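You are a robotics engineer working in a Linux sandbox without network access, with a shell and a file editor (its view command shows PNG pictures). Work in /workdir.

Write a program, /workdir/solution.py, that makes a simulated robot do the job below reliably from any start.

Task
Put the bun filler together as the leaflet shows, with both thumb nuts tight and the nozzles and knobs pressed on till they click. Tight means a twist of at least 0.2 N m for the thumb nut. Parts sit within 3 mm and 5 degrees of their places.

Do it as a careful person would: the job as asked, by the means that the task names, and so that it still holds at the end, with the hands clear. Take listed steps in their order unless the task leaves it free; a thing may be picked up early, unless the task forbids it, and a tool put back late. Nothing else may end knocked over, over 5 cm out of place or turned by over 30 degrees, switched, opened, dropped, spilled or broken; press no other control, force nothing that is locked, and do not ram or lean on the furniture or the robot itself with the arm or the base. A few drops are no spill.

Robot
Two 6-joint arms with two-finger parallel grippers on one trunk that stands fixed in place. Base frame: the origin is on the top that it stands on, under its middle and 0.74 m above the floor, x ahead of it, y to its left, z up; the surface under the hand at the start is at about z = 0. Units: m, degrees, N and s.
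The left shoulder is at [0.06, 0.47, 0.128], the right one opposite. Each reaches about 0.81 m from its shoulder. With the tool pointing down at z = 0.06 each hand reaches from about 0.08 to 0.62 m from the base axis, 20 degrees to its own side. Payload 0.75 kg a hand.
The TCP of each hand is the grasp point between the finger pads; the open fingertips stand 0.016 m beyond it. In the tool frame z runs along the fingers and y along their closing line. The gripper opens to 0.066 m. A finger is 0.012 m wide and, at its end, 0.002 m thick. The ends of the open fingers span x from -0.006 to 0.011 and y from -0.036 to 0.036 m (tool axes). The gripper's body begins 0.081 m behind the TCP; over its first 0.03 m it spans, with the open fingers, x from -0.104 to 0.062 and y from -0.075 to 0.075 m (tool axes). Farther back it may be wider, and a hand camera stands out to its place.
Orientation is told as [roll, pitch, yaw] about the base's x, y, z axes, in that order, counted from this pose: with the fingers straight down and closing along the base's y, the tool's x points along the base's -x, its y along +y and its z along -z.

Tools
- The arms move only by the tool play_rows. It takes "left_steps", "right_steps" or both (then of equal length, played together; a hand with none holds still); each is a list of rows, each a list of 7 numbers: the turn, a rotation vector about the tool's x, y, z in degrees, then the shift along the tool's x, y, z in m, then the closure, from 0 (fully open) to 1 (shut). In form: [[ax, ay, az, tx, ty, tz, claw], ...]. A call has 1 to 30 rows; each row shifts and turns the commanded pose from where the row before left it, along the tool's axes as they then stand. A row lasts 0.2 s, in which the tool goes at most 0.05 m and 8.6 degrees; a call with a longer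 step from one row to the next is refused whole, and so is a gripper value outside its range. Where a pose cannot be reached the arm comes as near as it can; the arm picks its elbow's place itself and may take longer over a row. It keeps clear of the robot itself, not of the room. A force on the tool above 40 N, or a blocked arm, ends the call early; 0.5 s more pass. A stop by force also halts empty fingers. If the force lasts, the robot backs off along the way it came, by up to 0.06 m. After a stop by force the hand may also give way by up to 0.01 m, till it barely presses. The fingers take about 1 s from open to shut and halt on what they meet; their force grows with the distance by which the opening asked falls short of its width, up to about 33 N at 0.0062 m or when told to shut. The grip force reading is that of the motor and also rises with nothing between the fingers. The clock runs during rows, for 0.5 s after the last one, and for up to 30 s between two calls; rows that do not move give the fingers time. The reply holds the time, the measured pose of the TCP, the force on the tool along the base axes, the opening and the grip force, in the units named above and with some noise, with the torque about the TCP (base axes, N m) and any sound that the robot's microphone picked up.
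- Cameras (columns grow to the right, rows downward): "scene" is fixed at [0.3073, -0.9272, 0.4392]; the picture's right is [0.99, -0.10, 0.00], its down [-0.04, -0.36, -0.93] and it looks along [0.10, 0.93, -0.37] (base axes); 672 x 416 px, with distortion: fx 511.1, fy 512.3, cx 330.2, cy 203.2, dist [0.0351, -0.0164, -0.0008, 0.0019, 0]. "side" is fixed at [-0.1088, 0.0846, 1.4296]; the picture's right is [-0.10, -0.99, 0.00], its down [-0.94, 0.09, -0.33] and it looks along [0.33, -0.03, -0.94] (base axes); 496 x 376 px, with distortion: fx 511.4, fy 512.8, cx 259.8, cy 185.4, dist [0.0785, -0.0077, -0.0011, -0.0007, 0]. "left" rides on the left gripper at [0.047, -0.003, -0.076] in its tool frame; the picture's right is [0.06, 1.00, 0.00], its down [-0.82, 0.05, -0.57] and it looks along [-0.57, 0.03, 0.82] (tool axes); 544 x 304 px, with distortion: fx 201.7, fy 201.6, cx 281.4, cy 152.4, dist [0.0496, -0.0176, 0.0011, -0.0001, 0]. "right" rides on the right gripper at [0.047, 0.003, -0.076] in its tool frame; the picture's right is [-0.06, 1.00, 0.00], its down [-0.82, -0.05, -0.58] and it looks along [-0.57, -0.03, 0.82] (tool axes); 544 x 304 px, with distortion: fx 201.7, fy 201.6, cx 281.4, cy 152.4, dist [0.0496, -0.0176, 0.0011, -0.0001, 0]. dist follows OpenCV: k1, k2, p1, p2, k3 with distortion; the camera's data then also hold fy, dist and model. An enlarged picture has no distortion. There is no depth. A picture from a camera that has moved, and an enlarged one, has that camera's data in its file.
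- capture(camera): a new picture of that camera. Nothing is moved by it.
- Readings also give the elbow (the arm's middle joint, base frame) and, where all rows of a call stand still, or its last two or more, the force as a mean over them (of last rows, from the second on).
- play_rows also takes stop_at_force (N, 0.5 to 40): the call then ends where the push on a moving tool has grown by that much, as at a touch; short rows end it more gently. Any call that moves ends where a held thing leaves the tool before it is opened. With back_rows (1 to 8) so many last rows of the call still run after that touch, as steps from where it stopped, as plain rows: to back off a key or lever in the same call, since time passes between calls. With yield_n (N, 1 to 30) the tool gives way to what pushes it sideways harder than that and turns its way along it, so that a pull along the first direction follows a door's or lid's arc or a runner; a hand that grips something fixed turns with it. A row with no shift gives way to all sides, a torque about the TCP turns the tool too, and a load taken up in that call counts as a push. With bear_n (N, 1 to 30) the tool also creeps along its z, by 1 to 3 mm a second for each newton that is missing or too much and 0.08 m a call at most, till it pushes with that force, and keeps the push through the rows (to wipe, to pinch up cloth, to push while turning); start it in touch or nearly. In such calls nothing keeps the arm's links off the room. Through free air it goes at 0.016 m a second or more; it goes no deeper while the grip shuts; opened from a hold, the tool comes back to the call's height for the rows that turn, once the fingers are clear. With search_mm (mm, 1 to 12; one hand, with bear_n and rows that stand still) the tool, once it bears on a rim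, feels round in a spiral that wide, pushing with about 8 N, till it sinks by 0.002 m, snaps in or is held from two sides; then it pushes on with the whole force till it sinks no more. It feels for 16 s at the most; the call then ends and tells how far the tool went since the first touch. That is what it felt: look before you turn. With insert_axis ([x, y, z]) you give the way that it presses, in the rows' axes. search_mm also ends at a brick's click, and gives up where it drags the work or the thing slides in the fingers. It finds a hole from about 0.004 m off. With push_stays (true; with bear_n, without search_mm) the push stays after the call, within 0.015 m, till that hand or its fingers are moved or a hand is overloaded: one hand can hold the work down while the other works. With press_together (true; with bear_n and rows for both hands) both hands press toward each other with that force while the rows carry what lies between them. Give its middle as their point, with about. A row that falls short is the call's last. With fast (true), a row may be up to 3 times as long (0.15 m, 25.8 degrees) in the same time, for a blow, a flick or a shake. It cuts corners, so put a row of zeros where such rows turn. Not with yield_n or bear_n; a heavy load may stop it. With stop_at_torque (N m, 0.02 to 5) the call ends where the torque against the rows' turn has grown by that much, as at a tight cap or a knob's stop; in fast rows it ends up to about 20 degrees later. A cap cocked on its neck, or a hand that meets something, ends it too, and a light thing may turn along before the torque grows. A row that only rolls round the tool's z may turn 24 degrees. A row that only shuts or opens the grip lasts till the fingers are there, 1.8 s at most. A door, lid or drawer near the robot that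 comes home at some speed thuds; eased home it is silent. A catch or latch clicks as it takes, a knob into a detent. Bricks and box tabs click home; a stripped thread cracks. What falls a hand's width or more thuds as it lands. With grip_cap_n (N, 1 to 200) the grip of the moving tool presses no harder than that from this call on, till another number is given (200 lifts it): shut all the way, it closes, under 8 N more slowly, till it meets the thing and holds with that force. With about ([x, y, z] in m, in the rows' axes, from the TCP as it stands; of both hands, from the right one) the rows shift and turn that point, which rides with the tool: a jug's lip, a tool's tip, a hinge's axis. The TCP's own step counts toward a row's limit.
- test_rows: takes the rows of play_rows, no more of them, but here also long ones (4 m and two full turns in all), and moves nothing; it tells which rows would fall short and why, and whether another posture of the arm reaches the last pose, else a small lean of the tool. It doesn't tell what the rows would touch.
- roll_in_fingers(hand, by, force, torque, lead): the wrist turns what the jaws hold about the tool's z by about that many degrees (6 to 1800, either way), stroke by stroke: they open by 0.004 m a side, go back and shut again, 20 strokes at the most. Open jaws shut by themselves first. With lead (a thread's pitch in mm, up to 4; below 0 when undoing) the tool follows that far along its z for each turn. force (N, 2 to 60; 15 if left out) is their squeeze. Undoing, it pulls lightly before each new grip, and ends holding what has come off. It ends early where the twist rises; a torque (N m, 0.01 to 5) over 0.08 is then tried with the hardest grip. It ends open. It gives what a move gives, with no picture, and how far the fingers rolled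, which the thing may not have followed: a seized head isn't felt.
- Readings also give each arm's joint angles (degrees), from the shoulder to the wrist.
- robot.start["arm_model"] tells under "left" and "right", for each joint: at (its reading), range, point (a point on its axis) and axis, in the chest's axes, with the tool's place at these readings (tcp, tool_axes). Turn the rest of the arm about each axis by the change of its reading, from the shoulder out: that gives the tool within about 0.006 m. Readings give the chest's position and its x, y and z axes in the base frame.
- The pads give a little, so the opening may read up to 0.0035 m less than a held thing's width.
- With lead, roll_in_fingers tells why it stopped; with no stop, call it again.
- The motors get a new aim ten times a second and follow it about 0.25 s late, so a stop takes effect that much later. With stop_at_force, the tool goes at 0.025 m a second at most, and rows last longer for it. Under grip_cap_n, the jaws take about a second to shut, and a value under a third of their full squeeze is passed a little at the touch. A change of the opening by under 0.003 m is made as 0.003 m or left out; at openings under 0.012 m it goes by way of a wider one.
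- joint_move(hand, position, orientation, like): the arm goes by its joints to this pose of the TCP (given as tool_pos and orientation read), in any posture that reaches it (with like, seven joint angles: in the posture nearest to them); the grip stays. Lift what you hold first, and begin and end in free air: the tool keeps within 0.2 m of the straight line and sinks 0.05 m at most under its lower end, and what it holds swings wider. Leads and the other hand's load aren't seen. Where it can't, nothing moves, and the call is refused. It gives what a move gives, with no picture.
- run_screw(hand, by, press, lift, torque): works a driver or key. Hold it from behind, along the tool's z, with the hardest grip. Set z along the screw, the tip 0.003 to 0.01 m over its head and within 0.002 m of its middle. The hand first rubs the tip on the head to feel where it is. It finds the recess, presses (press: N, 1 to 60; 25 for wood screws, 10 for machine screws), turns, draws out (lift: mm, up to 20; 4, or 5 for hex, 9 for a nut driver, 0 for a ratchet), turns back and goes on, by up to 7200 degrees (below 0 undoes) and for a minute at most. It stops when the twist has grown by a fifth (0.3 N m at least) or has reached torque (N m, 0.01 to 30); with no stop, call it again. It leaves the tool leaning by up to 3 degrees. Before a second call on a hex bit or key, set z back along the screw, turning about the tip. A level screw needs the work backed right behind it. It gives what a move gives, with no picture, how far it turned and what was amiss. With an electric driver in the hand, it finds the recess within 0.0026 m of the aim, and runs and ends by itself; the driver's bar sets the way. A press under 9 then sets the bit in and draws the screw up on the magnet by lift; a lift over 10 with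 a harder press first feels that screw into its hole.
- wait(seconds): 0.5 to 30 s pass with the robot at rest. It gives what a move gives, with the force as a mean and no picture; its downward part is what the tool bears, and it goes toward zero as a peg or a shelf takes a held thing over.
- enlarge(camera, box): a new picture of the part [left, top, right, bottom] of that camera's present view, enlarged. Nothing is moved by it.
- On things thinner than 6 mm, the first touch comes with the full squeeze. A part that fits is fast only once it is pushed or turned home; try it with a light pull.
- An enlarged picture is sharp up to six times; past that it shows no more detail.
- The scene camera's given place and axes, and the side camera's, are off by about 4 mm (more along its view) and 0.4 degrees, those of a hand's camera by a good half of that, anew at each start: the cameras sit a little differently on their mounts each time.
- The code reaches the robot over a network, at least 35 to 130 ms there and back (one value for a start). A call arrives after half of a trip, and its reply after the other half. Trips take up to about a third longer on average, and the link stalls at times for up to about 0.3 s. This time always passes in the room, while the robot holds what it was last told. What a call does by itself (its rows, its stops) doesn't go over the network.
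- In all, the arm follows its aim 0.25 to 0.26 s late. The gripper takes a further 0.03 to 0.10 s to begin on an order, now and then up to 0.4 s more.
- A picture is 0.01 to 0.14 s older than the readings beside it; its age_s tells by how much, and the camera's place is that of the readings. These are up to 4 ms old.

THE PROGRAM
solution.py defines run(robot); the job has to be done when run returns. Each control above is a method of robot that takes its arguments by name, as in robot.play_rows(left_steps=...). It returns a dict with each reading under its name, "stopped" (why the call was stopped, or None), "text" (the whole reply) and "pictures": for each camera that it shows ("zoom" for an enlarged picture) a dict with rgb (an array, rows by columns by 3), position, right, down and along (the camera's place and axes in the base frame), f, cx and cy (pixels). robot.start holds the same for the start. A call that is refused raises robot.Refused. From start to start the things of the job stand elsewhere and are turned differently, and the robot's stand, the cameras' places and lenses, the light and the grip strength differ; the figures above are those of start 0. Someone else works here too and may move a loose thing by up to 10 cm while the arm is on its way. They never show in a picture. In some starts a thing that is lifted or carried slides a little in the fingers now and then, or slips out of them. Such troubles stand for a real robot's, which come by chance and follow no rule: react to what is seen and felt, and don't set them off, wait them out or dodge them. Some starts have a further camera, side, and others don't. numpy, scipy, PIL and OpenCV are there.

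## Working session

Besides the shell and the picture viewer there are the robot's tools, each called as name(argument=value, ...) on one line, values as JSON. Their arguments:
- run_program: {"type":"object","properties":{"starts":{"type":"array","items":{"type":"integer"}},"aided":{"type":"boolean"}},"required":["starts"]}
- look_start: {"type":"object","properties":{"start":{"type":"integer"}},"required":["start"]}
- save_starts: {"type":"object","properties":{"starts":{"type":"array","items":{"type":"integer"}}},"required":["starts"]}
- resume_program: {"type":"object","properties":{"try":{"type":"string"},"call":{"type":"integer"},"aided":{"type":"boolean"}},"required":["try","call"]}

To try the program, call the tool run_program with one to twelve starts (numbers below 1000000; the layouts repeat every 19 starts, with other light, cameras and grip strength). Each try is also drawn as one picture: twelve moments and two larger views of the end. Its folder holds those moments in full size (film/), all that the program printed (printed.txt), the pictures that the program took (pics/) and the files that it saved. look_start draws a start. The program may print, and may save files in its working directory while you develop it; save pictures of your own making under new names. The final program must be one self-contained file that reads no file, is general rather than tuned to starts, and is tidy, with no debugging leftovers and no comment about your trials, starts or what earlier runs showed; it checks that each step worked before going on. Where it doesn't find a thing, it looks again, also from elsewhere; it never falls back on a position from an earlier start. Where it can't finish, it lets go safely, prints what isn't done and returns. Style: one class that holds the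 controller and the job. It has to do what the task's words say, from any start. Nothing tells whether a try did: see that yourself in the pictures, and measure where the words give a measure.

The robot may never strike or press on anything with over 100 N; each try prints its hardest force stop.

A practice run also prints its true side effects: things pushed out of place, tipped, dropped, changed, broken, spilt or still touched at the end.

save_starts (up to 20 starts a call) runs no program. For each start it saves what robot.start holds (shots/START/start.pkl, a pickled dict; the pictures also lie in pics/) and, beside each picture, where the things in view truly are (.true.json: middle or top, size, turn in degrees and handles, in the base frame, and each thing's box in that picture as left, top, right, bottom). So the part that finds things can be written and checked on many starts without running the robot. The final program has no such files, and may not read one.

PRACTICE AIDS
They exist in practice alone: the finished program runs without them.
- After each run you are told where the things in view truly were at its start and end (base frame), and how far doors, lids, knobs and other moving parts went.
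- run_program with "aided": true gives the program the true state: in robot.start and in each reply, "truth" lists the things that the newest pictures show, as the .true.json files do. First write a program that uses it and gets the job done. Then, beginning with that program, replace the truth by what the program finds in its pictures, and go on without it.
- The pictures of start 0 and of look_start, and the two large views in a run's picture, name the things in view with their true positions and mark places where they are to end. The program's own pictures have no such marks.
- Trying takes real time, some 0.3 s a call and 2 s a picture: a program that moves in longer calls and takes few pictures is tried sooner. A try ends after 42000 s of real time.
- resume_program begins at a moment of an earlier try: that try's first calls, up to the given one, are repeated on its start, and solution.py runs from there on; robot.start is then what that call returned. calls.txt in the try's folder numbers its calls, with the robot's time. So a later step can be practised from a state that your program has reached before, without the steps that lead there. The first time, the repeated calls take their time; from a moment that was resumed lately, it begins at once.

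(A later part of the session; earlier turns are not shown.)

```bash
cd /workdir; cat src/a_geometry.py src/b_parts.py
```

```text
"""Puts the bun filler together with two arms and their hand cameras.

Every part is a geometric model whose outline is fitted to the edges in a picture.  The filler's
base is the calibration target for the arms, and each part is lined up with its seat by measuring
both of them in the same picture.  Lengths are in metres unless a table says millimetres.
"""
import re
from types import SimpleNamespace as Record

import cv2
import numpy as np
from scipy.ndimage import distance_transform_edt
from scipy.sparse.csgraph import dijkstra
from scipy.spatial import ConvexHull
from scipy.spatial.transform import Rotation

MM = 0.001
DEG = np.pi / 180
X, Y, Z = range(3)
HANDS = ("left", "right")


# ---------------------------------------------------------------- poses (4 x 4, may be stacked)

def pose(axes=np.eye(3), place=(0, 0, 0)):
    axes, place = np.asarray(axes, float), np.asarray(place, float)
    T = np.zeros(np.broadcast_shapes(axes.shape[:-2], place.shape[:-1]) + (4, 4))
    T[..., :3, :3], T[..., :3, 3], T[..., 3, 3] = axes, place, 1
    return T


def shift(x, y, z):
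    return pose(place=np.stack(np.broadcast_arrays(x, y, z), -1))


def spin(axis, angle):
    i, j = (axis + 1) % 3, (axis + 2) % 3
    T = np.tile(np.eye(4), np.shape(angle) + (1, 1))
    T[..., i, i] = T[..., j, j] = np.cos(angle)
    T[..., j, i], T[..., i, j] = np.sin(angle), -np.sin(angle)
    return T


def inverse(T):
    axes = np.swapaxes(T[..., :3, :3], -1, -2)
    return pose(axes, -(axes @ T[..., :3, 3:])[..., 0])


def moved(T, points):
    return points @ np.swapaxes(T[..., :3, :3], -1, -2) + T[..., None, :3, 3]


def twist(x):
    """The pose of a shift and a rotation vector."""
    x = np.asarray(x, float)
    return pose(Rotation.from_rotvec(x[..., 3:]).as_matrix(), x[..., :3])


def untwist(T):
    return np.concatenate([T[..., :3, 3], Rotation.from_matrix(T[..., :3, :3]).as_rotvec()], -1)


def adjoint(T):
    """Carries a small twist from the frame T into the frame that T is given in."""
    axes = T[:3, :3]
    return np.block([[axes, np.cross(T[:3, 3], axes.T).T], [np.zeros((3, 3)), axes]])


def doubt(millimetres, degrees, frame=np.eye(4)):
    """Covariance of a pose that is uncertain by so much along and about the axes of frame."""
    root = adjoint(frame) * np.r_[np.ones(3) * millimetres * MM, np.ones(3) * degrees * DEG]
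    return root @ root.T


def length(v):
    return np.linalg.norm(v, axis=-1)


def unit(v):
    return v / np.maximum(length(v), 1e-12)[..., None]


def heading(T):
    return np.arctan2(T[Y, X], T[X, X])


def lift(height):
    return shift(0, 0, height)


def on_table(T):
    return shift(*T[:2, 3], 0) @ spin(Z, heading(T))


def grid(low, high, step):
    """Points on the table between two corners."""
    x, y = np.meshgrid(*(np.arange(a, b, step) for a, b in zip(low, high)))
    return np.c_[x.ravel(), y.ravel(), 0 * x.ravel()]


# ---------------------------------------------------------------- the arms

SHOULDER = {"left": np.array([0.06, 0.47, 0.128]), "right": np.array([0.06, -0.47, 0.128])}
UPPER_ARM, FOREARM, HAND_LENGTH, ELBOW_BEND = 0.30585, 0.3, 0.1997, 11.227 * DEG
JOINT_LOW = np.array([-150, -95, 22, -110, 12, -168]) * DEG
JOINT_HIGH = np.array([150, 66, 168, 110, 121, 168]) * DEG
JOINT_STIFFNESS = np.array([130, 265, 227, 50, 45, 15])
DOWN = spin(Y, np.pi)


def arm_frames(hand, q):
    """The elbow, the wrist and the tool at these joint angles."""
    q = np.moveaxis(np.asarray(q), -1, 0)
    elbow = (pose(place=SHOULDER[hand]) @ spin(Z, q[0]) @ spin(Y, q[1] + ELBOW_BEND)
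             @ shift(0, 0, UPPER_ARM) @ spin(Y, q[2] - ELBOW_BEND))
    wrist = elbow @ shift(0, 0, FOREARM) @ spin(Z, q[3]) @ spin(Y, q[4])
    return elbow, wrist, wrist @ spin(Z, q[5]) @ shift(0, 0, HAND_LENGTH)


def tool_at(hand, q):
    return arm_frames(hand, q)[2]


def joints_for(hand, T):
    """Joint angles for a tool pose; out of reach, those of the stretched arm."""
    w = T[..., :3, 3] - T[..., :3, Z] * HAND_LENGTH - SHOULDER[hand]
    waist = np.arctan2(w[..., Y], w[..., X])
    cosine = ((w * w).sum(-1) - UPPER_ARM ** 2 - FOREARM ** 2) / (2 * UPPER_ARM * FOREARM)
    bend = np.arccos(np.clip(cosine, -1, 1))
    lean = (np.arctan2(length(w[..., :2]), w[..., Z])
            - np.arctan2(FOREARM * np.sin(bend), UPPER_ARM + FOREARM * np.cos(bend)))
    M = spin(Y, -lean - bend) @ spin(Z, -waist) @ T
    return np.stack([waist, lean - ELBOW_BEND, bend + ELBOW_BEND,
                     np.arctan2(M[..., Y, Z], M[..., X, Z]), np.arccos(np.clip(M[..., Z, Z], -1, 1)),
                     np.arctan2(M[..., Z, Y], -M[..., Z, X])], -1)


def joint_room(q):
    """How far the tightest joint is from the end of its usable range."""
    return np.minimum(q - JOINT_LOW, JOINT_HIGH - q).min(-1)


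def joint_travel(change):
    """About how far, in metres, a change of the joint angles moves the arm."""
    return (np.abs(change) * (0.6, 0.6, 0.4, 0.2, 0.2, 0.1)).max(-1)


def stretch(q):
    """A cost for a nearly straight elbow, with which the tool is hard to place."""
    return (np.maximum(62 - q[..., 2] / DEG, 0) / 18) ** 2


def crowding(hand, T):
    """A cost for a low hand so near its own shoulder that the robot may refuse to take it there."""
    spine = moved(T, np.array([(0, 0, -0.05), (0, 0, -0.14)])) - SHOULDER[hand]
    return (np.maximum(0.178 - length(spine[..., :2]).min(-1), 0) / 0.008) ** 2


def joint_lag(hand, q, direction):
    """How far gravity and friction leave each joint from its command after it moved that way."""
    wrist = arm_frames(hand, q)[1]
    reach = length(wrist[..., :2, 3] - SHOULDER[hand][:2])[..., None]
    sag = np.array([0, 0, 0.15, 0, 0, 0]) + reach * np.array([0, 2.1, 0, 0, 0, 0])
    friction = np.array([0.09, 0.3, 0.36, 0.15, 0.22, 0.13]) + reach * np.array([0, 1.65, 0, 0, 0, 0])
    return (sag - friction * direction) * DEG


def joint_give(hand, q, point):
    """How far each joint's command has to run ahead for the tool's point to push down with 1 N."""
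    heights = tool_at(hand, q + 1e-4 * np.eye(7, 6))[:, Z] @ np.r_[point, 1]
    return (heights[6] - heights[:6]) / 1e-4 / JOINT_STIFFNESS


# ---------------------------------------------------------------- shapes
#
# A shape has edges(eye) -> points, tangents, normals and weights of the edges that show from the
# eye; hides(eye, points); distance(points); and skin, points spread over its surface.

def solid(skin, **methods):
    box = np.stack(np.meshgrid(*np.c_[skin.min(0), skin.max(0)]), -1).reshape(-1, 3)
    return Record(skin=skin, box=box, **methods)


def lathe(profile, at=(0, 0, 0), step=1.5):
    """A body of revolution; profile is (radius, height) in mm, up its outside and back down."""
    at, rz, step = np.array(at) * MM, np.array(profile, float) * MM, step * MM
    run = np.diff(rz, axis=0)
    size = length(run)
    normal = np.c_[run[:, 1], -run[:, 0]] / size[:, None]
    closed = np.allclose(rz[0], rz[-1])
    radius, low, high = rz[:, 0].max(), rz[:, 1].min(), rz[:, 1].max()

    def circle(r, z, count):
        angle = (np.arange(count) + 0.37) * 2 * np.pi / count
        return np.c_[r * np.cos(angle), r * np.sin(angle), np.full(count, z)]

    rims = []
    for i, (r, z) in enumerate(rz[:-1] if closed else rz):
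        a, b = (i - 1) % len(run) if closed else max(i - 1, 0), min(i, len(run) - 1)
        if r > 0:
            count = int(np.clip(2 * np.pi * r / step, 16, 90))
            sharp = min(size[a], size[b]) > 1.6 * MM and (a == b or normal[a] @ normal[b] < 0.9)
            convex = a != b and normal[a, 0] * normal[b, 1] > normal[a, 1] * normal[b, 0]
            rims.append((circle(r, z, count), np.cross((0, 0, 1), circle(1, 0, count)),
                         circle(*normal[a], count), circle(*normal[b], count),
                         np.full(count, 0.6 * sharp), np.full(count, 1.0 * convex)))
    rim, tangent, before, after, crease, ridge = map(np.concatenate, zip(*rims))
    walls = np.flatnonzero((normal[:, 0] > 0.2) & (size > 2 * MM))
    side = np.concatenate([np.linspace(0, 1, n, endpoint=False) + 0.5 / n + i
                           for i in walls for n in [int(np.clip(size[i] / step, 2, 30))]])
    side_normal = normal[side.astype(int)]
    side = rz[side.astype(int)] + run[side.astype(int)] * (side % 1)[:, None]
    drums = np.array([(rz[i:i + 2, 0].max(), rz[i:i + 2, 1].mean(), run[i, 1] / 2)
                      for i in np.flatnonzero(run[:, 1] > 1.1 * MM)])

    def edges(eye):
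        eye = eye - at
        one, other = ((eye - rim) * before).sum(1) > 0, ((eye - rim) * after).sum(1) > 0
        found = [(rim, tangent, unit(before + after), np.where(one & other, crease, ridge * (one | other)))]
        (r, z), (nr, nz) = side.T, side_normal.T
        cosine = (r - nz * (eye[Z] - z) / nr) / (length(eye[:2]) + 1e-9)
        for sign in (1, -1):
            angle = np.arctan2(eye[Y], eye[X]) + sign * np.arccos(np.clip(cosine, -1, 1))
            c, s = np.cos(angle), np.sin(angle)
            found.append((np.c_[r * c, r * s, z], np.c_[-nz * c, -nz * s, nr],
                          np.c_[nr * c, nr * s, nz], 1.0 * (np.abs(cosine) < 1)))
        points, *rest = map(np.concatenate, zip(*found))
        return points + at, *rest

    def hides(eye, points):
        rays, eye = points - eye, eye - at
        middle = np.array([0, 0, (low + high) / 2]) - eye
        nearest = rays * np.clip(rays @ middle / (rays * rays).sum(1), 0, 1)[:, None]
        hidden = length(nearest - middle) < np.hypot(radius, (high - low) / 2) + MM
        rays = rays[hidden]
        (r0, z0), dr, dz = rz[:-1].T, run[:, 0], np.where(run[:, 1] == 0, 1e-6, run[:, 1])
        m0, m1 = r0 * dz + dr * (eye[Z] - z0), dr * rays[:, 2:]
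        a = dz ** 2 * (rays[:, :2] ** 2).sum(1)[:, None] - m1 * m1 + 1e-30
        b = dz ** 2 * (rays[:, :2] @ eye[:2])[:, None] - m0 * m1
        square = b * b - a * (dz ** 2 * (eye[:2] @ eye[:2]) - m0 * m0)
        t = (np.sqrt(np.maximum(square, 0)) * np.array([-1, 1])[:, None, None] - b) / a
        u = (eye[Z] + t * rays[:, 2:] - z0) / dz
        hidden[hidden] = ((square >= 0) & (t > 0) & (t < 1) & (u >= 0) & (u <= 1)).any((0, 2))
        return hidden

    def distance(points):
        out = length(points[..., :2] - at[:2])[..., None] - drums[:, 0]
        up = np.abs(points[..., 2:] - at[Z] - drums[:, 1]) - drums[:, 2]
        outside = np.hypot(np.maximum(out, 0), np.maximum(up, 0))
        return (outside + np.minimum(np.maximum(out, up), 0)).min(-1)

    pitch = 3 * step
    skin = [circle(r, z, max(int(2 * np.pi * r / pitch), 6)) for i in range(len(run))
            for n in [int(size[i] / pitch) + 1] for r, z in rz[i] + run[i] * (np.arange(n)[:, None] + 0.5) / n]
    return solid(np.vstack(skin) + at, edges=edges, hides=hides, distance=distance)


def slab(size, at=(0, 0, 0), holes=(), step=2.5, rounding=0):
    """A box standing on at, with upright holes (x, radius) along its middle; all in mm."""
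    half, holes, rounding = np.array(size) * MM / 2, np.array(holes).reshape(-1, 2) * MM, rounding * MM
    middle, axes = np.array(at) * MM + (0, 0, half[Z]), np.eye(3)
    lines = []
    for i, j, k in ((X, Y, Z), (Y, Z, X), (Z, X, Y)):
        count = int(np.clip(size[i] / step, 2, 90))
        along = axes[i] * half[i] * (2 * np.arange(count)[:, None] + 1 - count) / count
        for a in (axes[j], -axes[j]):
            for b in (axes[k], -axes[k]):
                lines.append(np.broadcast_arrays(along + (a + b) * half, axes[i], a, b))
    for x, r in holes:
        angle = np.linspace(0, 2 * np.pi, int(np.clip(4 * r / MM, 16, 60)), endpoint=False)
        out = np.c_[np.cos(angle), np.sin(angle), 0 * angle]
        for b in (axes[Z], -axes[Z]):
            lines.append(np.broadcast_arrays(r * out + b * half + (x, 0, 0), np.cross(b, out), -out, b))
    rim, tangent, before, after = map(np.concatenate, zip(*lines))
    rim = rim + middle

    def edges(eye):
        one, other = ((eye - rim) * before).sum(1), ((eye - rim) * after).sum(1)
        both = (one > 0) & (other > 0)
        grazing = np.abs(other)[:, None] * before + np.abs(one)[:, None] * after
        normal = unit(np.where(both[:, None], before + after, grazing))
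        weight = np.where(both, 0.12 if rounding else 0.4, (one > 0) | (other > 0))
        return rim + rounding * (normal - before - after), tangent, normal, weight

    def hides(eye, points):
        rays, eye, core = points - eye + 1e-12, eye - middle, half - rounding / 3
        a, b = (-core - eye) / rays, (core - eye) / rays
        enter, leave = np.minimum(a, b).max(1), np.minimum(np.maximum(a, b).min(1), 1)
        hidden = (enter < leave) & (leave > 0)
        for x, r in holes:
            hidden &= np.any([length(eye[:2] + t[:, None] * rays[:, :2] - (x, 0)) > r for t in (enter, leave)], 0)
        return hidden

    def distance(points):
        out = np.abs(points - middle) - half
        return length(np.maximum(out, 0)) + np.minimum(out.max(-1), 0)

    grid = [np.linspace(-h, h, int(h / step / MM / 1.5) + 2) for h in half]
    skin = np.stack(np.meshgrid(*grid), -1).reshape(-1, 3)
    keep = np.isclose(np.abs(skin), half).any(1)
    for x, r in holes:
        keep &= length(skin[:, :2] - (x, 0)) > r
    return solid(skin[keep] + middle, edges=edges, hides=hides, distance=distance)


def hull(corners, margin=1.0):
    """A convex body (mm) that only hides things and takes up room."""
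    corners = np.array(corners, float) * MM
    body = ConvexHull(corners)
    planes = np.unique(body.equations.round(6), axis=0)
    normal, offset = planes[:, :3], planes[:, 3]

    def hides(eye, points):
        slope, gap = (points - eye) @ normal.T + 1e-12, margin * MM - offset - normal @ eye
        enter = np.where(slope < 0, gap / slope, 0).max(1)
        return enter < np.where(slope > 0, gap / slope, 1).min(1).clip(max=1)

    def distance(points):
        return (points @ normal.T + offset).max(-1)

    weights = np.array([(i, j, 12 - i - j) for i in range(13) for j in range(13 - i)]) / 12
    cloud = np.vstack([corners[body.vertices], (weights @ corners[body.simplices]).reshape(-1, 3)])
    skin = []
    while len(cloud):
        skin.append(cloud[0])
        cloud = cloud[length(cloud - cloud[0]) > 3 * MM + 0.14 * length(cloud[0])]
    return solid(np.array(skin), hides=hides, distance=distance)


def placed(shape, T):
    """A shape as one of several that are fitted to a picture together."""
    back, axes = inverse(T), T[:3, :3].T

    def edges(eye):
        points, tangents, normals, weights = shape.edges(moved(back, eye[None])[0])
        return moved(T, points), tangents @ axes, normals @ axes, weights

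    def hides(eye, points):
        return shape.hides(moved(back, eye[None])[0], moved(back, points))

    return Record(edges=edges, hides=hides)


def wires(*lines):
    """Straight edges (mm) that always show."""
    ends = np.array(lines) * MM
    run = ends[:, 1] - ends[:, 0]
    points = (ends[:, 0] + run * np.linspace(0.1, 0.9, 14)[:, None, None]).reshape(-1, 3)
    found = points, np.tile(unit(run), (14, 1)), 0 * points, np.ones(len(points))
    return Record(edges=lambda eye: found, hides=lambda eye, points: np.zeros(len(points), bool))


# ---------------------------------------------------------------- the gripper (tool frame, mm)

FULL_OPENING = 0.066
GRIP = shift(3.3 * MM, 0, 12 * MM)
FINGER = hull([(8.4, y, 15.9) for y in (0, 1.5)] + [(-1.4, y, 15.6) for y in (0, 1.5)]
              + [(29, 6, -46), (29, 23, -48), (24, 7, -59), (24, 26, -59), (-28, 6, -50), (-28, 24, -50)]
              + [(x, y, -72) for x in (-26, 20) for y in (8, 26)])
OPEN_FINGERTIPS = [wires(*[[(x, side * (33 + y), z) for x, y, z in line] for side in (1, -1) for line in (
    ((8.4, 0, 15.9), (-1.4, 0, 15.6)), ((-1.4, 0, 15.6), (-8.97, 1.9, -8)), ((8.4, 2.18, 15.9), (13.89, 10, -8)))])]
GRIPPER_BODY = np.vstack([hull([(x, side * y, z) for x, y, z in half for side in (1, -1)]).skin for half in (
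    [(way * x, y, z) for x, y, z in ((18, 75, -75), (20, 75, -100), (32, 35, -100)) for way in (1, -1)],
    [(x, 10, z) for x in (32, 63) for z in (-68, -95)],
    [(x, 23, z) for x, z in ((-32, -101), (-93, -89), (-106, -112), (-62, -135), (-32, -130))],
    [(x, 32, z) for x in (-32, 32) for z in (-100, -215)])])
STANDS = ([lathe([(115, 0), (115, 25), (75, 25), (75, 190), (0, 190)], (60, y, 0), 9) for y in (470, -470)]
          + [lathe([(48, 0), (48, 160), (60, 160), (60, 240), (75, 240), (75, 330), (0, 330)], step=9)])


def finger_poses(opening):
    return [shift(0, side * opening / 2, 0) @ np.diag([1, side, 1, 1]) for side in (1, -1)]


def hand_points(opening):
    return np.vstack([moved(T, FINGER.skin) for T in finger_poses(opening)] + [GRIPPER_BODY])


# ---------------------------------------------------------------- the filler (mm)

DECK = 36
INLETS = [(34, 17.5), (88, 17.5)]
OUTLETS = [(34, -38.5), (88, -38.5)]
STUDS = [(-24, 17.5), (146, 17.5)]
HOPPER = (-111.4, 5.4)
BASE = ([slab((328, 123.1, 32), (0.2, 0, 4), step=4, rounding=1.5)]
        + [lathe([(13.2, 0), (13.2, 7.2), (11.25, 7.2), (11.25, 0)], (*at, DECK)) for at in INLETS + OUTLETS]
        + [lathe([(11.45, 0), (11.45, 7.2), (3.6, 7.2), (3.6, 31), (2.9, 32), (0, 32)], (*at, DECK)) for at in STUDS]
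        + [lathe([(20, 0), (20, 8), (49.7, 40), (49.7, 115.2), (47.4, 115.2), (47.4, 42), (0, 8)],
                 (*HOPPER, DECK), step=3)])
BASE_FEATURES = np.array([(x, y, DECK) for x in (-40, 165) for y in (-62, 62)]) * MM

TABLE = (0.03, -0.56), (0.72, 0.58)
BASE_PLACES, LEAFLET_PLACES = ((0.26, -0.22), (0.54, 0.26)), ((0.42, -0.3), (0.7, 0.3))
ELBOW_ROOM, CLUTTER_HEIGHT = 0.12, 0.11
SKEWS = np.array([0, 1, -1, 2, -2])
LEAFLET_LEAN = spin(Y, -60 * DEG)
LEAFLET_BOARD = [slab((300, 420, 3), (150, 0, -3), step=6)]
LEAFLET_ROOM = [hull([(x, y, z) for x, z in ((0, 0), (150, 262), (188, 0)) for y in (-212, 212)], 4)]


def kind(name, colour, shape, grip, width, rests=(0, 90, 180), turned=True, scope=1, top=None):
    """A kind of part.

    It is gripped grip mm above its foot, where it is width mm wide.  It can rest on a table with its
    axis leaning by so many degrees, the likeliest first.  A scope over 1 asks for a less enlarged picture.  A part
    that may sit tight has a top: the opening and the height at which fingertips can press on it.  Where room is
    short it is taken askew: a round part aslant, which the pads put right, a long one off its middle.
    """
    slants = lift(grip * MM) @ spin(X, SKEWS * 8 * DEG) @ lift(-grip * MM)
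    leans = spin(Y, np.array(rests) * DEG)
    middle = shape.box.mean(0)
    stances = pose(place=-moved(leans, middle[None])[:, 0] * (1, 1, 0)) @ leans
    return Record(name=name, colour=colour, shapes=[shape], skin=shape.skin, grip=grip * MM, width=width * MM,
                  turned=turned, height=2 * middle[Z], frame=middle + (shape.box - middle) * scope,
                  top=top and np.array(top) * MM, skews=slants if turned else shift(SKEWS * 17 * MM, 0, 0),
                  stances=lift(-moved(stances, shape.skin)[..., Z].min(1)) @ stances,
                  holds=lift(grip * MM) @ spin(Y, -np.arange(-175, 181, 5) * DEG) @ DOWN @ inverse(GRIP))


VALVE = lathe([(0, 0), (9.4, 0), (9.9, 0.5), (9.9, 8), (5.9, 8), (5.9, 21), (4.9, 22), (0, 22)], step=1)
KINDS = {k.name: k for k in (
    kind("inlet valve", "red", VALVE, 16, 11.8, (0, 107, 180), top=(0, 22)),
    kind("outlet valve", "blue", VALVE, 16, 11.8, (0, 107, 180), top=(0, 22)),
    kind("barrel", "grey", lathe([(14.4, 0), (23, 0), (23, 7), (18.5, 7), (18.5, 69), (17.5, 70), (14.4, 70),
                                  (14.4, 0)]), 52, 37, (0, 94.2, 180)),
    kind("clamp plate", "green", slab((200, 56, 9), holes=[(-85, 5), (-27, 19.5), (27, 19.5), (85, 5)]),
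         6.5, 56, (0,), turned=False),
    kind("thumb nut", "yellow", lathe([(4.25, 0), (10, 0), (10, 8.3), (13.6, 8.3), (13.6, 20.7), (12.5, 22),
                                       (4.25, 22), (4.25, 0)], step=1), 16, 27.6, (0, 60, 90, 180), scope=3),
    kind("piston", "grey", lathe([(0, 0), (13.9, 0), (13.9, 12.5), (7, 12.5), (7, 63.5), (4, 63.5), (4, 87),
                                  (3, 88), (0, 88)]), 55, 14, (0, 97.6), top=(0, 88)),
    kind("rod guide", "yellow", lathe([(7.5, 0), (13.7, 0), (13.7, 6), (18.4, 6), (18.4, 16), (7.5, 16),
                                       (7.5, 0)]), 12, 36.8, top=(23, 16)),
    kind("push bar", "black", slab((100, 26, 14), holes=[(-27, 5), (27, 5)]), 8, 26, (0,), turned=False),
    kind("knob", "red", lathe([(0, 11), (4, 11), (4, 0), (10.4, 0), (10.4, 14.7), (7, 18), (0, 18)], step=1),
         9.5, 20.8, top=(0, 18)),
    kind("nozzle", "grey", lathe([(0, 24), (14.3, 24), (14.3, 0), (17.9, 0), (17.9, 27), (5.9, 35), (3.4, 35),
                                  (2.9, 68), (0, 68)]), 46, 6.5, (90, 0, 110.3), top=(14, 34)),
    kind("lid", "grey", lathe([(0, 0), (47, 0), (47, 7.5), (52, 7.5), (52, 11), (10.5, 11), (11.9, 33.6),
                               (10, 36), (0, 36)], step=2.5), 23, 22.6, (0,), top=(0, 36)),
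)}


def steps(name, places, height, gate, over=0, finish="set", mate=None):
    """Steps of the leaflet, in mm above the table: the part's foot ends at height, has a narrow
    fit to find at gate and has to be brought in above over.  The mate is the part that it meets."""
    return [Record(kind=KINDS[name], seat=shift(x * MM, y * MM, height * MM), finish=finish, mate=mate,
                   gate=(gate - height) * MM, over=(max(over, gate) - height) * MM) for x, y in places]


MIDDLE = [tuple(np.mean(INLETS, 0))]
STEPS = (steps("inlet valve", INLETS, DECK, 44) + steps("outlet valve", OUTLETS, DECK, 44)
         + steps("barrel", INLETS, DECK, 44, 58)
         + steps("clamp plate", MIDDLE, 43, 106, mate="barrel")
         + steps("thumb nut", STUDS, 52, 68, finish="screw")
         + steps("piston", INLETS, 64, 106, mate="barrel")
         + steps("rod guide", INLETS, 100, 127.5, 152, mate="piston")
         + steps("push bar", MIDDLE, 127.5, 152, mate="piston")
         + steps("knob", INLETS, 142.5, 152, finish="click", mate="piston")
         + steps("nozzle", OUTLETS, DECK, 44, 58, finish="click")
         + steps("lid", [HOPPER], 143.5, 151))
THREAD_PITCH, THREAD_LENGTH, LAST_TURNS, TIGHT = 1.25 * MM, 8 * MM, 2.8 * MM, 0.25
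NUT_OPENING = KINDS["thumb nut"].width + 7 * MM
CATCH_HEIGHT, ATTEMPTS = 3 * MM, 14
```

```bash
cd /workdir; cat src/d_motion.py src/e_looking.py
```

```text
# ---------------------------------------------------------------- the controller and the job

class BunFillerAssembler:

    def __init__(self, robot):
        self.robot = robot
        self.reply = robot.start
        self.arms = {}
        for hand in HANDS:
            self.arms[hand] = Record(command=self.likely_command(hand), claw=0.0,
                                     mount=inverse(self.read_pose(hand)) @ camera_pose(robot.start["pictures"][hand]),
                                     offset=np.zeros(6), direction=np.zeros(6), droop=np.zeros(6),
                                     drift=np.zeros(2), held=None, hold=None, move=None)
        self.base = self.leaflet = self.area = self.last_seen = self.hand = None
        self.things, self.mishaps = [], []
        self.oriented, self.clicked, self.seat_empty = False, False, True
        self.random = np.random.default_rng(0)

    # ------------------------------------------------------------ readings

    def read_pose(self, hand):
        axes = Rotation.from_euler("xyz", self.reply[hand + "_orientation"], degrees=True).as_matrix()
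        return pose(axes, self.reply[hand + "_tool_pos"]) @ DOWN

    def likely_command(self, hand):
        """The commanded pose that leaves the hanging arm where it is."""
        q = joints_for(hand, self.read_pose(hand))
        return tool_at(hand, q - 0.7 * joint_lag(hand, q, 0))

    def joints(self, hand):
        return joints_for(hand, self.read_pose(hand)) + self.arms[hand].offset

    def tool(self, hand):
        return tool_at(hand, self.joints(hand))

    def opening(self, hand):
        return self.reply[hand + "_gripper_width"]

    def wrist_torque(self, hand):
        return self.tool(hand)[:3, Z] @ self.reply[hand + "_torque"]

    def held_pose(self, hand):
        return self.tool(hand) @ self.arms[hand].hold

    def tip(self, hand):
        """The point of the tool that leads: the foot of what it holds, else the grip."""
        arm = self.arms[hand]
        return (arm.hold if arm.held else GRIP)[:3, 3]

    def miss(self, hand, target):
        """How far the tip is from where that tool pose has it."""
        return (self.tool(hand) - target)[:3] @ np.r_[self.tip(hand), 1]

    # ------------------------------------------------------------ moving

    def play(self, hand, commands, rest=1):
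        """Sends the tool through these commanded poses.  True if it went all the way."""
        arm, rows = self.arms[hand], []
        for target in commands:
            step = untwist(inverse(arm.command) @ target)
            most = (23 if length(step[:5]) < 1e-6 else 8.4) * DEG
            for pieces in range(int(max(length(step[:3]) / 0.048, length(step[3:]) / most)) + 1, 0, -1):
                step = untwist(inverse(arm.command) @ target) / pieces
                turn, way = (step[3:] / DEG).round(2), step[:3].round(4)
                rows.append([*turn, *way, arm.claw])
                arm.command = arm.command @ twist(np.r_[way, turn * DEG])
        rows = np.array(rows + [[0] * 6 + [arm.claw]] * rest, float).tolist()
        for first in range(0, len(rows), 30):
            self.reply = self.robot.play_rows(**{hand + "_steps": rows[first:first + 30]})
            for sound in re.findall("snap|click|pop", str(self.reply.get("heard"))):
                self.clicked = sound != "pop"
            if self.reply["stopped"] or "out of reach" in self.reply["text"]:
                arm.command = self.read_pose(hand) if self.reply["stopped"] else self.likely_command(hand)
                arm.direction, arm.drift = np.zeros(6), np.zeros(2)
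                if arm.held:
                    self.check_hold(hand)
                return False
        return True

    def follow(self, hand, postures, push=0, rest=1):
        """Goes through true joint angles, leading each joint by what friction holds back.

        With a push (N), the joints are also led by what they give when the tool bears down so hard,
        and the tool is led outward, as it would else slide toward the shoulder when the part yields.
        """
        arm, before, commands = self.arms[hand], self.joints(hand), []
        for q, force in zip(postures, np.broadcast_to(push, len(postures))):
            arm.direction = np.clip(arm.direction + (q - before) / (0.1 * DEG), -1, 1)
            give = joint_give(hand, q, self.tip(hand))
            if force:
                arm.direction = np.where(np.abs(give) > 0.03 * DEG, np.sign(give), arm.direction)
            command = q - arm.offset - arm.droop - joint_lag(hand, q, arm.direction) + force * give
            command = tool_at(hand, np.clip(command, JOINT_LOW - 3 * DEG, JOINT_HIGH + 3 * DEG))
            outward = 0.2 * MM * force * unit((command[:3, 3] - SHOULDER[hand])[:2])
            commands.append(shift(*outward - arm.drift, 0) @ command)
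            before = q
        return self.play(hand, commands, rest)

    def drive(self, hand, path, speed=1.0, free=True):
        """Follows a path of joint angles smoothly; in free air it learns from where it ends."""
        arm = self.arms[hand]
        path = np.vstack([self.joints(hand), path])
        tools = tool_at(hand, path)
        steps = untwist(inverse(tools[:-1]) @ tools[1:])
        cost = np.maximum(length(steps[:, :3]) / 0.04, length(steps[:, 3:]) / (7.5 * DEG)) / speed
        clock = np.r_[0, np.cumsum(cost + 1e-9)]
        count = int(clock[-1] + 1.2 * min(np.sqrt(clock[-1]), 2) + 0.8) or 1
        pace = np.minimum(np.minimum(np.arange(count) + 1, (count - np.arange(count)) * 0.6), 2)
        times = np.cumsum(pace) / pace.sum() * clock[-1]
        arm.drift = arm.drift * np.exp(-length(steps[:, :3]).sum() / 0.3)
        arrived = self.follow(hand, np.transpose([np.interp(times, clock, joint) for joint in path.T]))
        if free and self.reply["stopped"]:
            raise RuntimeError(f"the {hand} arm has met something on its way")
        if free and arrived:
            self.learn(hand, tools[-1])
        return arrived

    def learn(self, hand, target):
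        """Corrects the arm's aim by how it has missed that pose."""
        arm, miss = self.arms[hand], self.miss(hand, target).clip(-6 * MM, 6 * MM)
        lever = max(length((target[:3, 3] - SHOULDER[hand])[:2]), 0.35)
        turn = untwist(self.tool(hand) @ inverse(target))[3:].clip(-2 * DEG, 2 * DEG) * (0.15, 0.15, 0.4)
        arm.drift = np.clip(arm.drift + 0.6 * miss[:2], -10 * MM, 10 * MM)
        arm.droop[1] = np.clip(arm.droop[1] - 0.6 * miss[Z] / lever, -1.2 * DEG, 1.2 * DEG)
        arm.command = pose(Rotation.from_rotvec(turn).as_matrix() @ arm.command[:3, :3], arm.command[:3, 3])

    @staticmethod
    def line(hand, start, end):
        """Joint angles along the straight way between two tool poses."""
        step = untwist(inverse(start) @ end)
        count = int(max(length(step[:3]) / 0.008, length(step[3:]) / (4 * DEG))) + 1
        return joints_for(hand, start @ twist(np.outer(np.arange(1, count + 1) / count, step)))

    def glide(self, hand, target, speed=0.4, free=True):
        self.drive(hand, self.line(hand, self.tool(hand), target), speed, free)

    def settle(self, hand, target, within, tries=5):
        """Glides to a pose and trims it until the tip is within so many mm, across and up."""
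        for attempt in range(tries):
            self.glide(hand, target)
            miss = self.miss(hand, target) / MM
            if length(miss[:2]) < within[0] and abs(miss[Z]) < within[1]:
                return True
            if attempt and length(miss) > 10:
                raise RuntimeError(f"the {hand} hand does not get to its place")
        return False

    def roll(self, hand, angle):
        """Turns the last joint alone, so that the others, held by friction, keep their place."""
        if not self.play(hand, [self.arms[hand].command @ spin(Z, angle)], 0):
            raise RuntimeError(f"the {hand} hand cannot turn freely")

    def set_opening(self, hand, opening, rest=1):
        self.arms[hand].claw = float(np.clip(1 - opening / FULL_OPENING, 0, 1))
        return self.play(hand, [], rest)

    # ------------------------------------------------------------ keeping clear

    def pose_of(self, thing):
        return self.base @ thing.pose if thing.state == "seated" else thing.pose

    def bodies(self, without=()):
        """Everything known to stand on the table, as (shapes, pose)."""
        found = [(thing.kind.shapes, self.pose_of(thing)) for thing in self.things
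                 if thing.state != "held" and not any(thing is other for other in without)]
        found += [(STANDS, np.eye(4))]
        found += [(BASE, self.base)] if self.base is not None else []
        return found + ([(LEAFLET_ROOM, self.leaflet)] if self.leaflet is not None else [])

    def gaps(self, cloud, without=(), far=0.04):
        """How far each point is from all that stands on the table, up to far."""
        gap = np.full(cloud.shape[:-1], far)
        flat = cloud.reshape(-1, 3)
        low, high = flat.min(0, initial=np.inf) - far, flat.max(0, initial=-np.inf) + far
        for shapes, T in self.bodies(without):
            for shape in shapes:
                corners = moved(T, shape.box)
                if (corners.min(0) < high).all() and (corners.max(0) > low).all():
                    near = ((cloud > corners.min(0) - far) & (cloud < corners.max(0) + far)).all(-1)
                    gap[near] = np.minimum(gap[near], shape.distance(moved(inverse(T), cloud[near])))
        return gap

    def outside(self, points):
        """How far points lie outside the area where the job's things were found; other things may stand there."""
        if self.area is None:
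            return np.zeros(points.shape[:-1])
        return (points[..., :2] @ self.area.equations[:, :2].T + self.area.equations[:, 2]).max(-1)

    def clearance(self, hand, q, points, without=()):
        """For each posture, the least gap between the room and the forearm or the tool's points."""
        elbow, wrist, tool = arm_frames(hand, q)
        share = np.linspace(0, 0.6, 5)[:, None]
        forearm = wrist[:, None, :3, 3] * (1 - share) + elbow[:, None, :3, 3] * share
        cloud = moved(tool, points)
        return np.min([self.gaps(cloud, without).min(1), cloud[:, points[:, Z] < -0.04, Z].min(1),
                       np.maximum(ELBOW_ROOM - self.outside(cloud), cloud[..., Z] - CLUTTER_HEIGHT).min(1),
                       self.gaps(forearm, without, 0.08).min(1) - 0.04], 0)

    def misgiving(self, hand, q):
        """For each posture, a cost for being like one in which the present task has gone wrong."""
        return sum((5 * np.exp(-(joint_travel(q - other) / 0.07) ** 2) for side, other in self.mishaps if side == hand),
                   np.zeros(q.shape[:-1]))

    def carried_points(self, hand):
        arm = self.arms[hand]
        points = hand_points(self.opening(hand))
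        return np.vstack([points, moved(arm.hold, arm.held.kind.skin[::3])]) if arm.held else points

    def raised(self, hand, T, height):
        """Postures that take the tool straight up to height, drawn in where the arm is too short."""
        up = shift(0, 0, np.linspace(0, max(height - T[Z, 3], 0), 8)[1:]) @ T
        wrist = up[:, :3, 3] - up[:, :3, Z] * HAND_LENGTH - SHOULDER[hand]
        reach = max(length(T[:3, 3] - T[:3, Z] * HAND_LENGTH - SHOULDER[hand]), 0.58)
        excess = length(wrist[:, :2]) - np.sqrt(np.maximum(reach ** 2 - wrist[:, Z] ** 2, 0))
        up[:, :2, 3] -= unit(wrist[:, :2]) * np.maximum(excess, 0)[:, None]
        return np.clip(joints_for(hand, up), JOINT_LOW - 4 * DEG, JOINT_HIGH + 4 * DEG)

    def above(self, hand, T, height):
        return tool_at(hand, self.raised(hand, T, T[Z, 3] + height)[-1])

    def travel(self, hand, goal):
        """Takes the tool to a pose, with the other arm out of the way."""
        self.hand, other = hand, HANDS[hand == "left"]
        if length(self.tool(other)[:2, 3] - self.home(other)[:2, 3]) > 0.05:
            self.move_clear(other, self.home(other))
        self.move_clear(hand, goal)

    def move_clear(self, hand, goal):
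        for _ in range(3):
            if self.drive(hand, self.clear_way(hand, goal), 0.8 if self.arms[hand].held else 1.0):
                return
        self.mishaps.append((hand, joints_for(hand, goal)))
        raise RuntimeError(f"the {hand} arm falls short of its goal")

    def clear_way(self, hand, goal):
        """Postures along the shortest of several ways to a pose that is clear."""
        start, points = self.tool(hand), self.carried_points(hand)
        first, last = self.joints(hand), joints_for(hand, goal)
        ways = [[first, last]]
        for via in ([], [joints_for(hand, self.home(hand))]):
            for height in (0.14, 0.2, 0.26, 0.32)[2 * len(via):]:
                ways.append([first, *self.raised(hand, start, height), *via,
                             *self.raised(hand, goal, height)[::-1], last])
        best = None
        for way in map(np.array, ways):
            run = np.r_[0, np.cumsum(joint_travel(np.diff(way, axis=0)) + 1e-9)]
            at = np.linspace(0, run[-1], int(run[-1] / 0.012) + 2)
            path = np.transpose([np.interp(at, run, joint) for joint in way.T])
            gap = self.clearance(hand, path, points)
            low = moved(tool_at(hand, path), points)[..., Z].min(1)
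            short = 0
            for have, want in ((gap, 0.025), (low, 0.04)):
                need = np.minimum(0.6 * have[0] + 0.12 * at, 0.6 * have[-1] + 0.12 * at[::-1]).clip(max=want)
                short = max(short, (need - have)[1:].max())
            if best is None or short < best[0] - MM:
                best = short, path
            if short <= 0:
                break
        return best[1][1:]

    @staticmethod
    def home(hand):
        side = np.sign(SHOULDER[hand][Y])
        return shift(0.29, 0.38 * side, 0.27) @ spin(Z, -20 * DEG * side) @ DOWN

    # ------------------------------------------------------------ looking

    def enlarge(self, camera, box):
        return self.robot.enlarge(camera=camera, box=[int(round(edge)) for edge in box])["pictures"]["zoom"]

    def look(self, camera, focus=None, wide=True):
        """A view with a tile of the whole picture and one that just holds the focus points."""
        lens = self.robot.start["pictures"][camera]
        size = np.array(lens["rgb"].shape[1::-1])
        boxes = [(0, 0, *size)] if wide else []
        if focus is not None:
            seen = moved(inverse(self.camera(camera)), focus)
            uv = seen[:, :2] / np.maximum(seen[:, 2:], 0.02) * lens["f"] + (lens["cx"], lens["cy"])
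            half = np.clip((uv.max(0) - uv.min(0)) / 2 + 14, (60, 40), size / 2)
            middle = np.clip((uv.max(0) + uv.min(0)) / 2, half, size - half)
            boxes.append((*(middle - half), *(middle + half)))
        tiles = [tile_of(self.enlarge(camera, box), white_of(lens)) for box in boxes]
        fingers = [([FINGER], self.tool(hand) @ T) for hand in HANDS for T in finger_poses(self.opening(hand))]
        return Record(camera=camera, pose=self.camera(camera), tiles=tiles, bodies=fingers)

    def camera(self, camera):
        if camera in HANDS:
            return self.tool(camera) @ self.arms[camera].mount
        return camera_pose(self.robot.start["pictures"][camera])

    def viewpoints(self, hand, point, distance, tilts=(-20, 0, 15, 30), margin=0.035):
        """Clear postures from which the hand's camera sees the point, just past the fingertips."""
        tilt, turn = (a.ravel() * DEG for a in np.meshgrid(tilts, np.arange(0, 360, 15)))
        sight = self.arms[hand].mount[:3, 3] + distance * np.array([-0.27, 0, 0.96])
        q = joints_for(hand, shift(*point) @ spin(Z, turn) @ spin(Y, -tilt) @ DOWN @ shift(*-sight))
        q = q[(joint_room(q) > 4 * DEG) & (self.misgiving(hand, q) < 3)]
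        q = q[self.clearance(hand, q, hand_points(FULL_OPENING)) > margin]
        return q[tool_at(hand, q)[:, Z, 3] > 0.125]

    # ------------------------------------------------------------ calibrating

    def measure_mount(self, hand):
        """Places the hand's camera by where it sees the open fingertips."""
        arm, tool = self.arms[hand], self.tool(hand)
        view = self.look(hand, moved(tool, OPEN_FINGERTIPS[0].edges(None)[0]))
        view.bodies = []
        found = seek(view, OPEN_FINGERTIPS, tool, doubt(4, 0.2))
        if found.quality > 0.7:
            arm.mount = inverse(found.pose) @ view.pose
        return found.quality > 0.7

    def find_standing(self, views, shapes, stance, corners, turns):
        """The place on the table that most of the views agree on for a big body, or None."""
        votes = []
        for view in views:
            fits = []
            for _, T in sweep(view, shapes, spin(Z, turns) @ stance, grid(*corners, 0.01), 4)[:4]:
                eye = doubt(5, 3 if view.camera in HANDS else 0.4, inverse(T) @ view.pose)
                fits.append(seek(view, shapes, T, eye + doubt((8, 8, 0.1), (0.05, 0.05, 3), inverse(stance))))
            found = max(fits, key=lambda f: f.quality * np.sqrt(f.extent))
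            votes.append((found.quality * np.sqrt(found.extent), found.pose @ inverse(stance), found.quality))

        def support(T):
            gaps = [untwist(inverse(T) @ other) for _, other, _ in votes]
            return sum(vote[0] for vote, gap in zip(votes, gaps) if length(gap[:2]) < 0.05 and abs(gap[5]) < 0.2)

        _, T, quality = max(votes, key=lambda vote: support(vote[1]))
        return on_table(T) if quality > 0.25 else None

    def measure_leaflet(self, view):
        """Corrects the leaflet's place by a calibrated view, if that shows enough of it."""
        spread = doubt((10, 20, 0.5), (0.2, 0.2, 1.5), inverse(LEAFLET_LEAN))
        found = seek(view, LEAFLET_BOARD, self.leaflet @ LEAFLET_LEAN, spread, [(BASE, self.base)])
        if found.quality > 0.7 and found.extent > 25:
            self.leaflet = on_table(found.pose @ inverse(LEAFLET_LEAN))

    def calibrate(self):
        """Finds each arm's joint offsets and camera mount, and the base, from views of the base."""
        spread = np.r_[np.tile(np.r_[np.array([1, 0.7, 0.7, 2.5, 2, 2.5]) * DEG, [0.5 * MM] * 3, [0.3 * DEG] * 3], 2),
                       12 * MM, 12 * MM, 3 * DEG]
        state, covariance, sightings = np.zeros(27), np.diag(spread ** 2), []
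        base, mounts = self.base, {hand: self.arms[hand].mount for hand in HANDS}

        def unpack(x, hand):
            own = x[..., 12 * HANDS.index(hand):][..., :12]
            return (own[..., :6], GRIP @ twist(own[..., 6:]) @ inverse(GRIP) @ mounts[hand],
                    base @ shift(x[..., 24], x[..., 25], 0) @ spin(Z, x[..., 26]))

        def misfit(hand, q, seen):
            offset, mount, where = unpack(np.vstack([state, state + 1e-6 * np.eye(27)]), hand)
            miss = untwist(inverse(tool_at(hand, q + offset) @ mount @ seen) @ where)
            return miss[0], (miss[1:] - miss[0]).T / 1e-6

        for hand in HANDS:
            visited = []
            for number in range(12):
                q = self.calibration_posture(hand, number, visited)
                if q is None:
                    continue
                visited.append(q)
                self.travel(hand, tool_at(hand, q))
                view = self.look(hand, moved(self.base, BASE_FEATURES))
                q = joints_for(hand, self.read_pose(hand))
                rates = misfit(hand, q, inverse(view.pose) @ self.base)[1]
                expected = rates @ covariance @ rates.T + doubt(2, 0.5)
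                found = seek(view, BASE, self.base, expected, [b for b in self.bodies() if b[0] is not BASE])
                if found.quality < 0.25 or found.extent < 300:
                    continue
                seen = inverse(view.pose) @ found.pose
                noise = 2 * np.linalg.inv(found.information + np.eye(6)) + doubt(0.4, 0.1, inverse(seen))
                sightings.append((hand, q, seen, np.linalg.inv(noise)))
                for _ in range(5):
                    information, pull = np.diag(spread ** -2), -state / spread ** 2
                    for *sighting, weight in sightings:
                        miss, rates = misfit(*sighting)
                        weight = weight / (1 + (miss @ weight @ miss / 15 if len(sightings) > 2 else 0))
                        information, pull = information + rates.T @ weight @ rates, pull - rates.T @ weight @ miss
                    covariance = np.linalg.inv(information)
                    state = state + covariance @ pull
                for name, arm in self.arms.items():
                    arm.offset, arm.mount, self.base = unpack(state, name)
                if sum(sighting[0] == hand for sighting in sightings) >= 9:
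                    break
            if sum(sighting[0] == hand for sighting in sightings) < 4:
                raise RuntimeError(f"the {hand} camera sees too little of the filler's base")

    def calibration_posture(self, hand, number, visited):
        """A posture that sees the base and is as unlike those visited as can be."""
        aims = moved(self.base, np.array([(0.06, 0, 0.04), (0, 0, 0.05)]))
        distances = ((0.32, 0.28), (0.26, 0.3), (0.17, 0.21, 0.25))[min(number // 2, 2)]
        q = np.vstack([self.viewpoints(hand, aim, distance) for aim in aims for distance in distances])
        if not len(q):
            return None
        weight = np.array([3, 2, 1.5, 1.5, 1.5, 0.6])
        travel = length((q - self.joints(hand)) * weight)
        novelty = np.min([length((q - other) * weight) for other in visited], 0) if visited else 0
        return q[np.argmax(novelty - 0.3 * travel)]

    def get_bearings(self):
        """Finds the base and the leaflet, from other places too if need be, and calibrates the arms."""
        for hand, arm in self.arms.items():
            arm.offset = np.zeros(6)
            self.set_opening(hand, FULL_OPENING)
            self.measure_mount(hand)
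        views = [self.look(hand) for hand in HANDS]
        for hand in HANDS:
            self.move_clear(hand, self.home(hand))
        middle = np.array([(x, y, z) for x in (0.2, 0.75) for y in (-0.35, 0.4) for z in (0, 0.2)])
        views += [self.look(camera, middle, wide=False) for camera in ("scene", "side")
                  if camera in self.robot.start["pictures"]]
        for hand in HANDS * 2:
            base = self.find_standing(views, BASE, np.eye(4), BASE_PLACES, np.arange(0, 360, 6) * DEG)
            leaflet = self.find_standing(views, LEAFLET_BOARD, LEAFLET_LEAN, LEAFLET_PLACES,
                                         np.arange(-30, 31, 3) * DEG)
            if base is not None and leaflet is not None:
                self.base, self.leaflet = base, leaflet
                self.calibrate()
                self.oriented = True
                return
            place = self.random.uniform((0.22, 0.05, 0.27), (0.3, 0.2, 0.31)) * (1, np.sign(SHOULDER[hand][Y]), 1)
            self.travel(hand, shift(*place) @ spin(Y, -10 * DEG) @ DOWN)
            views.append(self.look(hand))
        raise RuntimeError("the filler's base or the leaflet is not to be seen")
```

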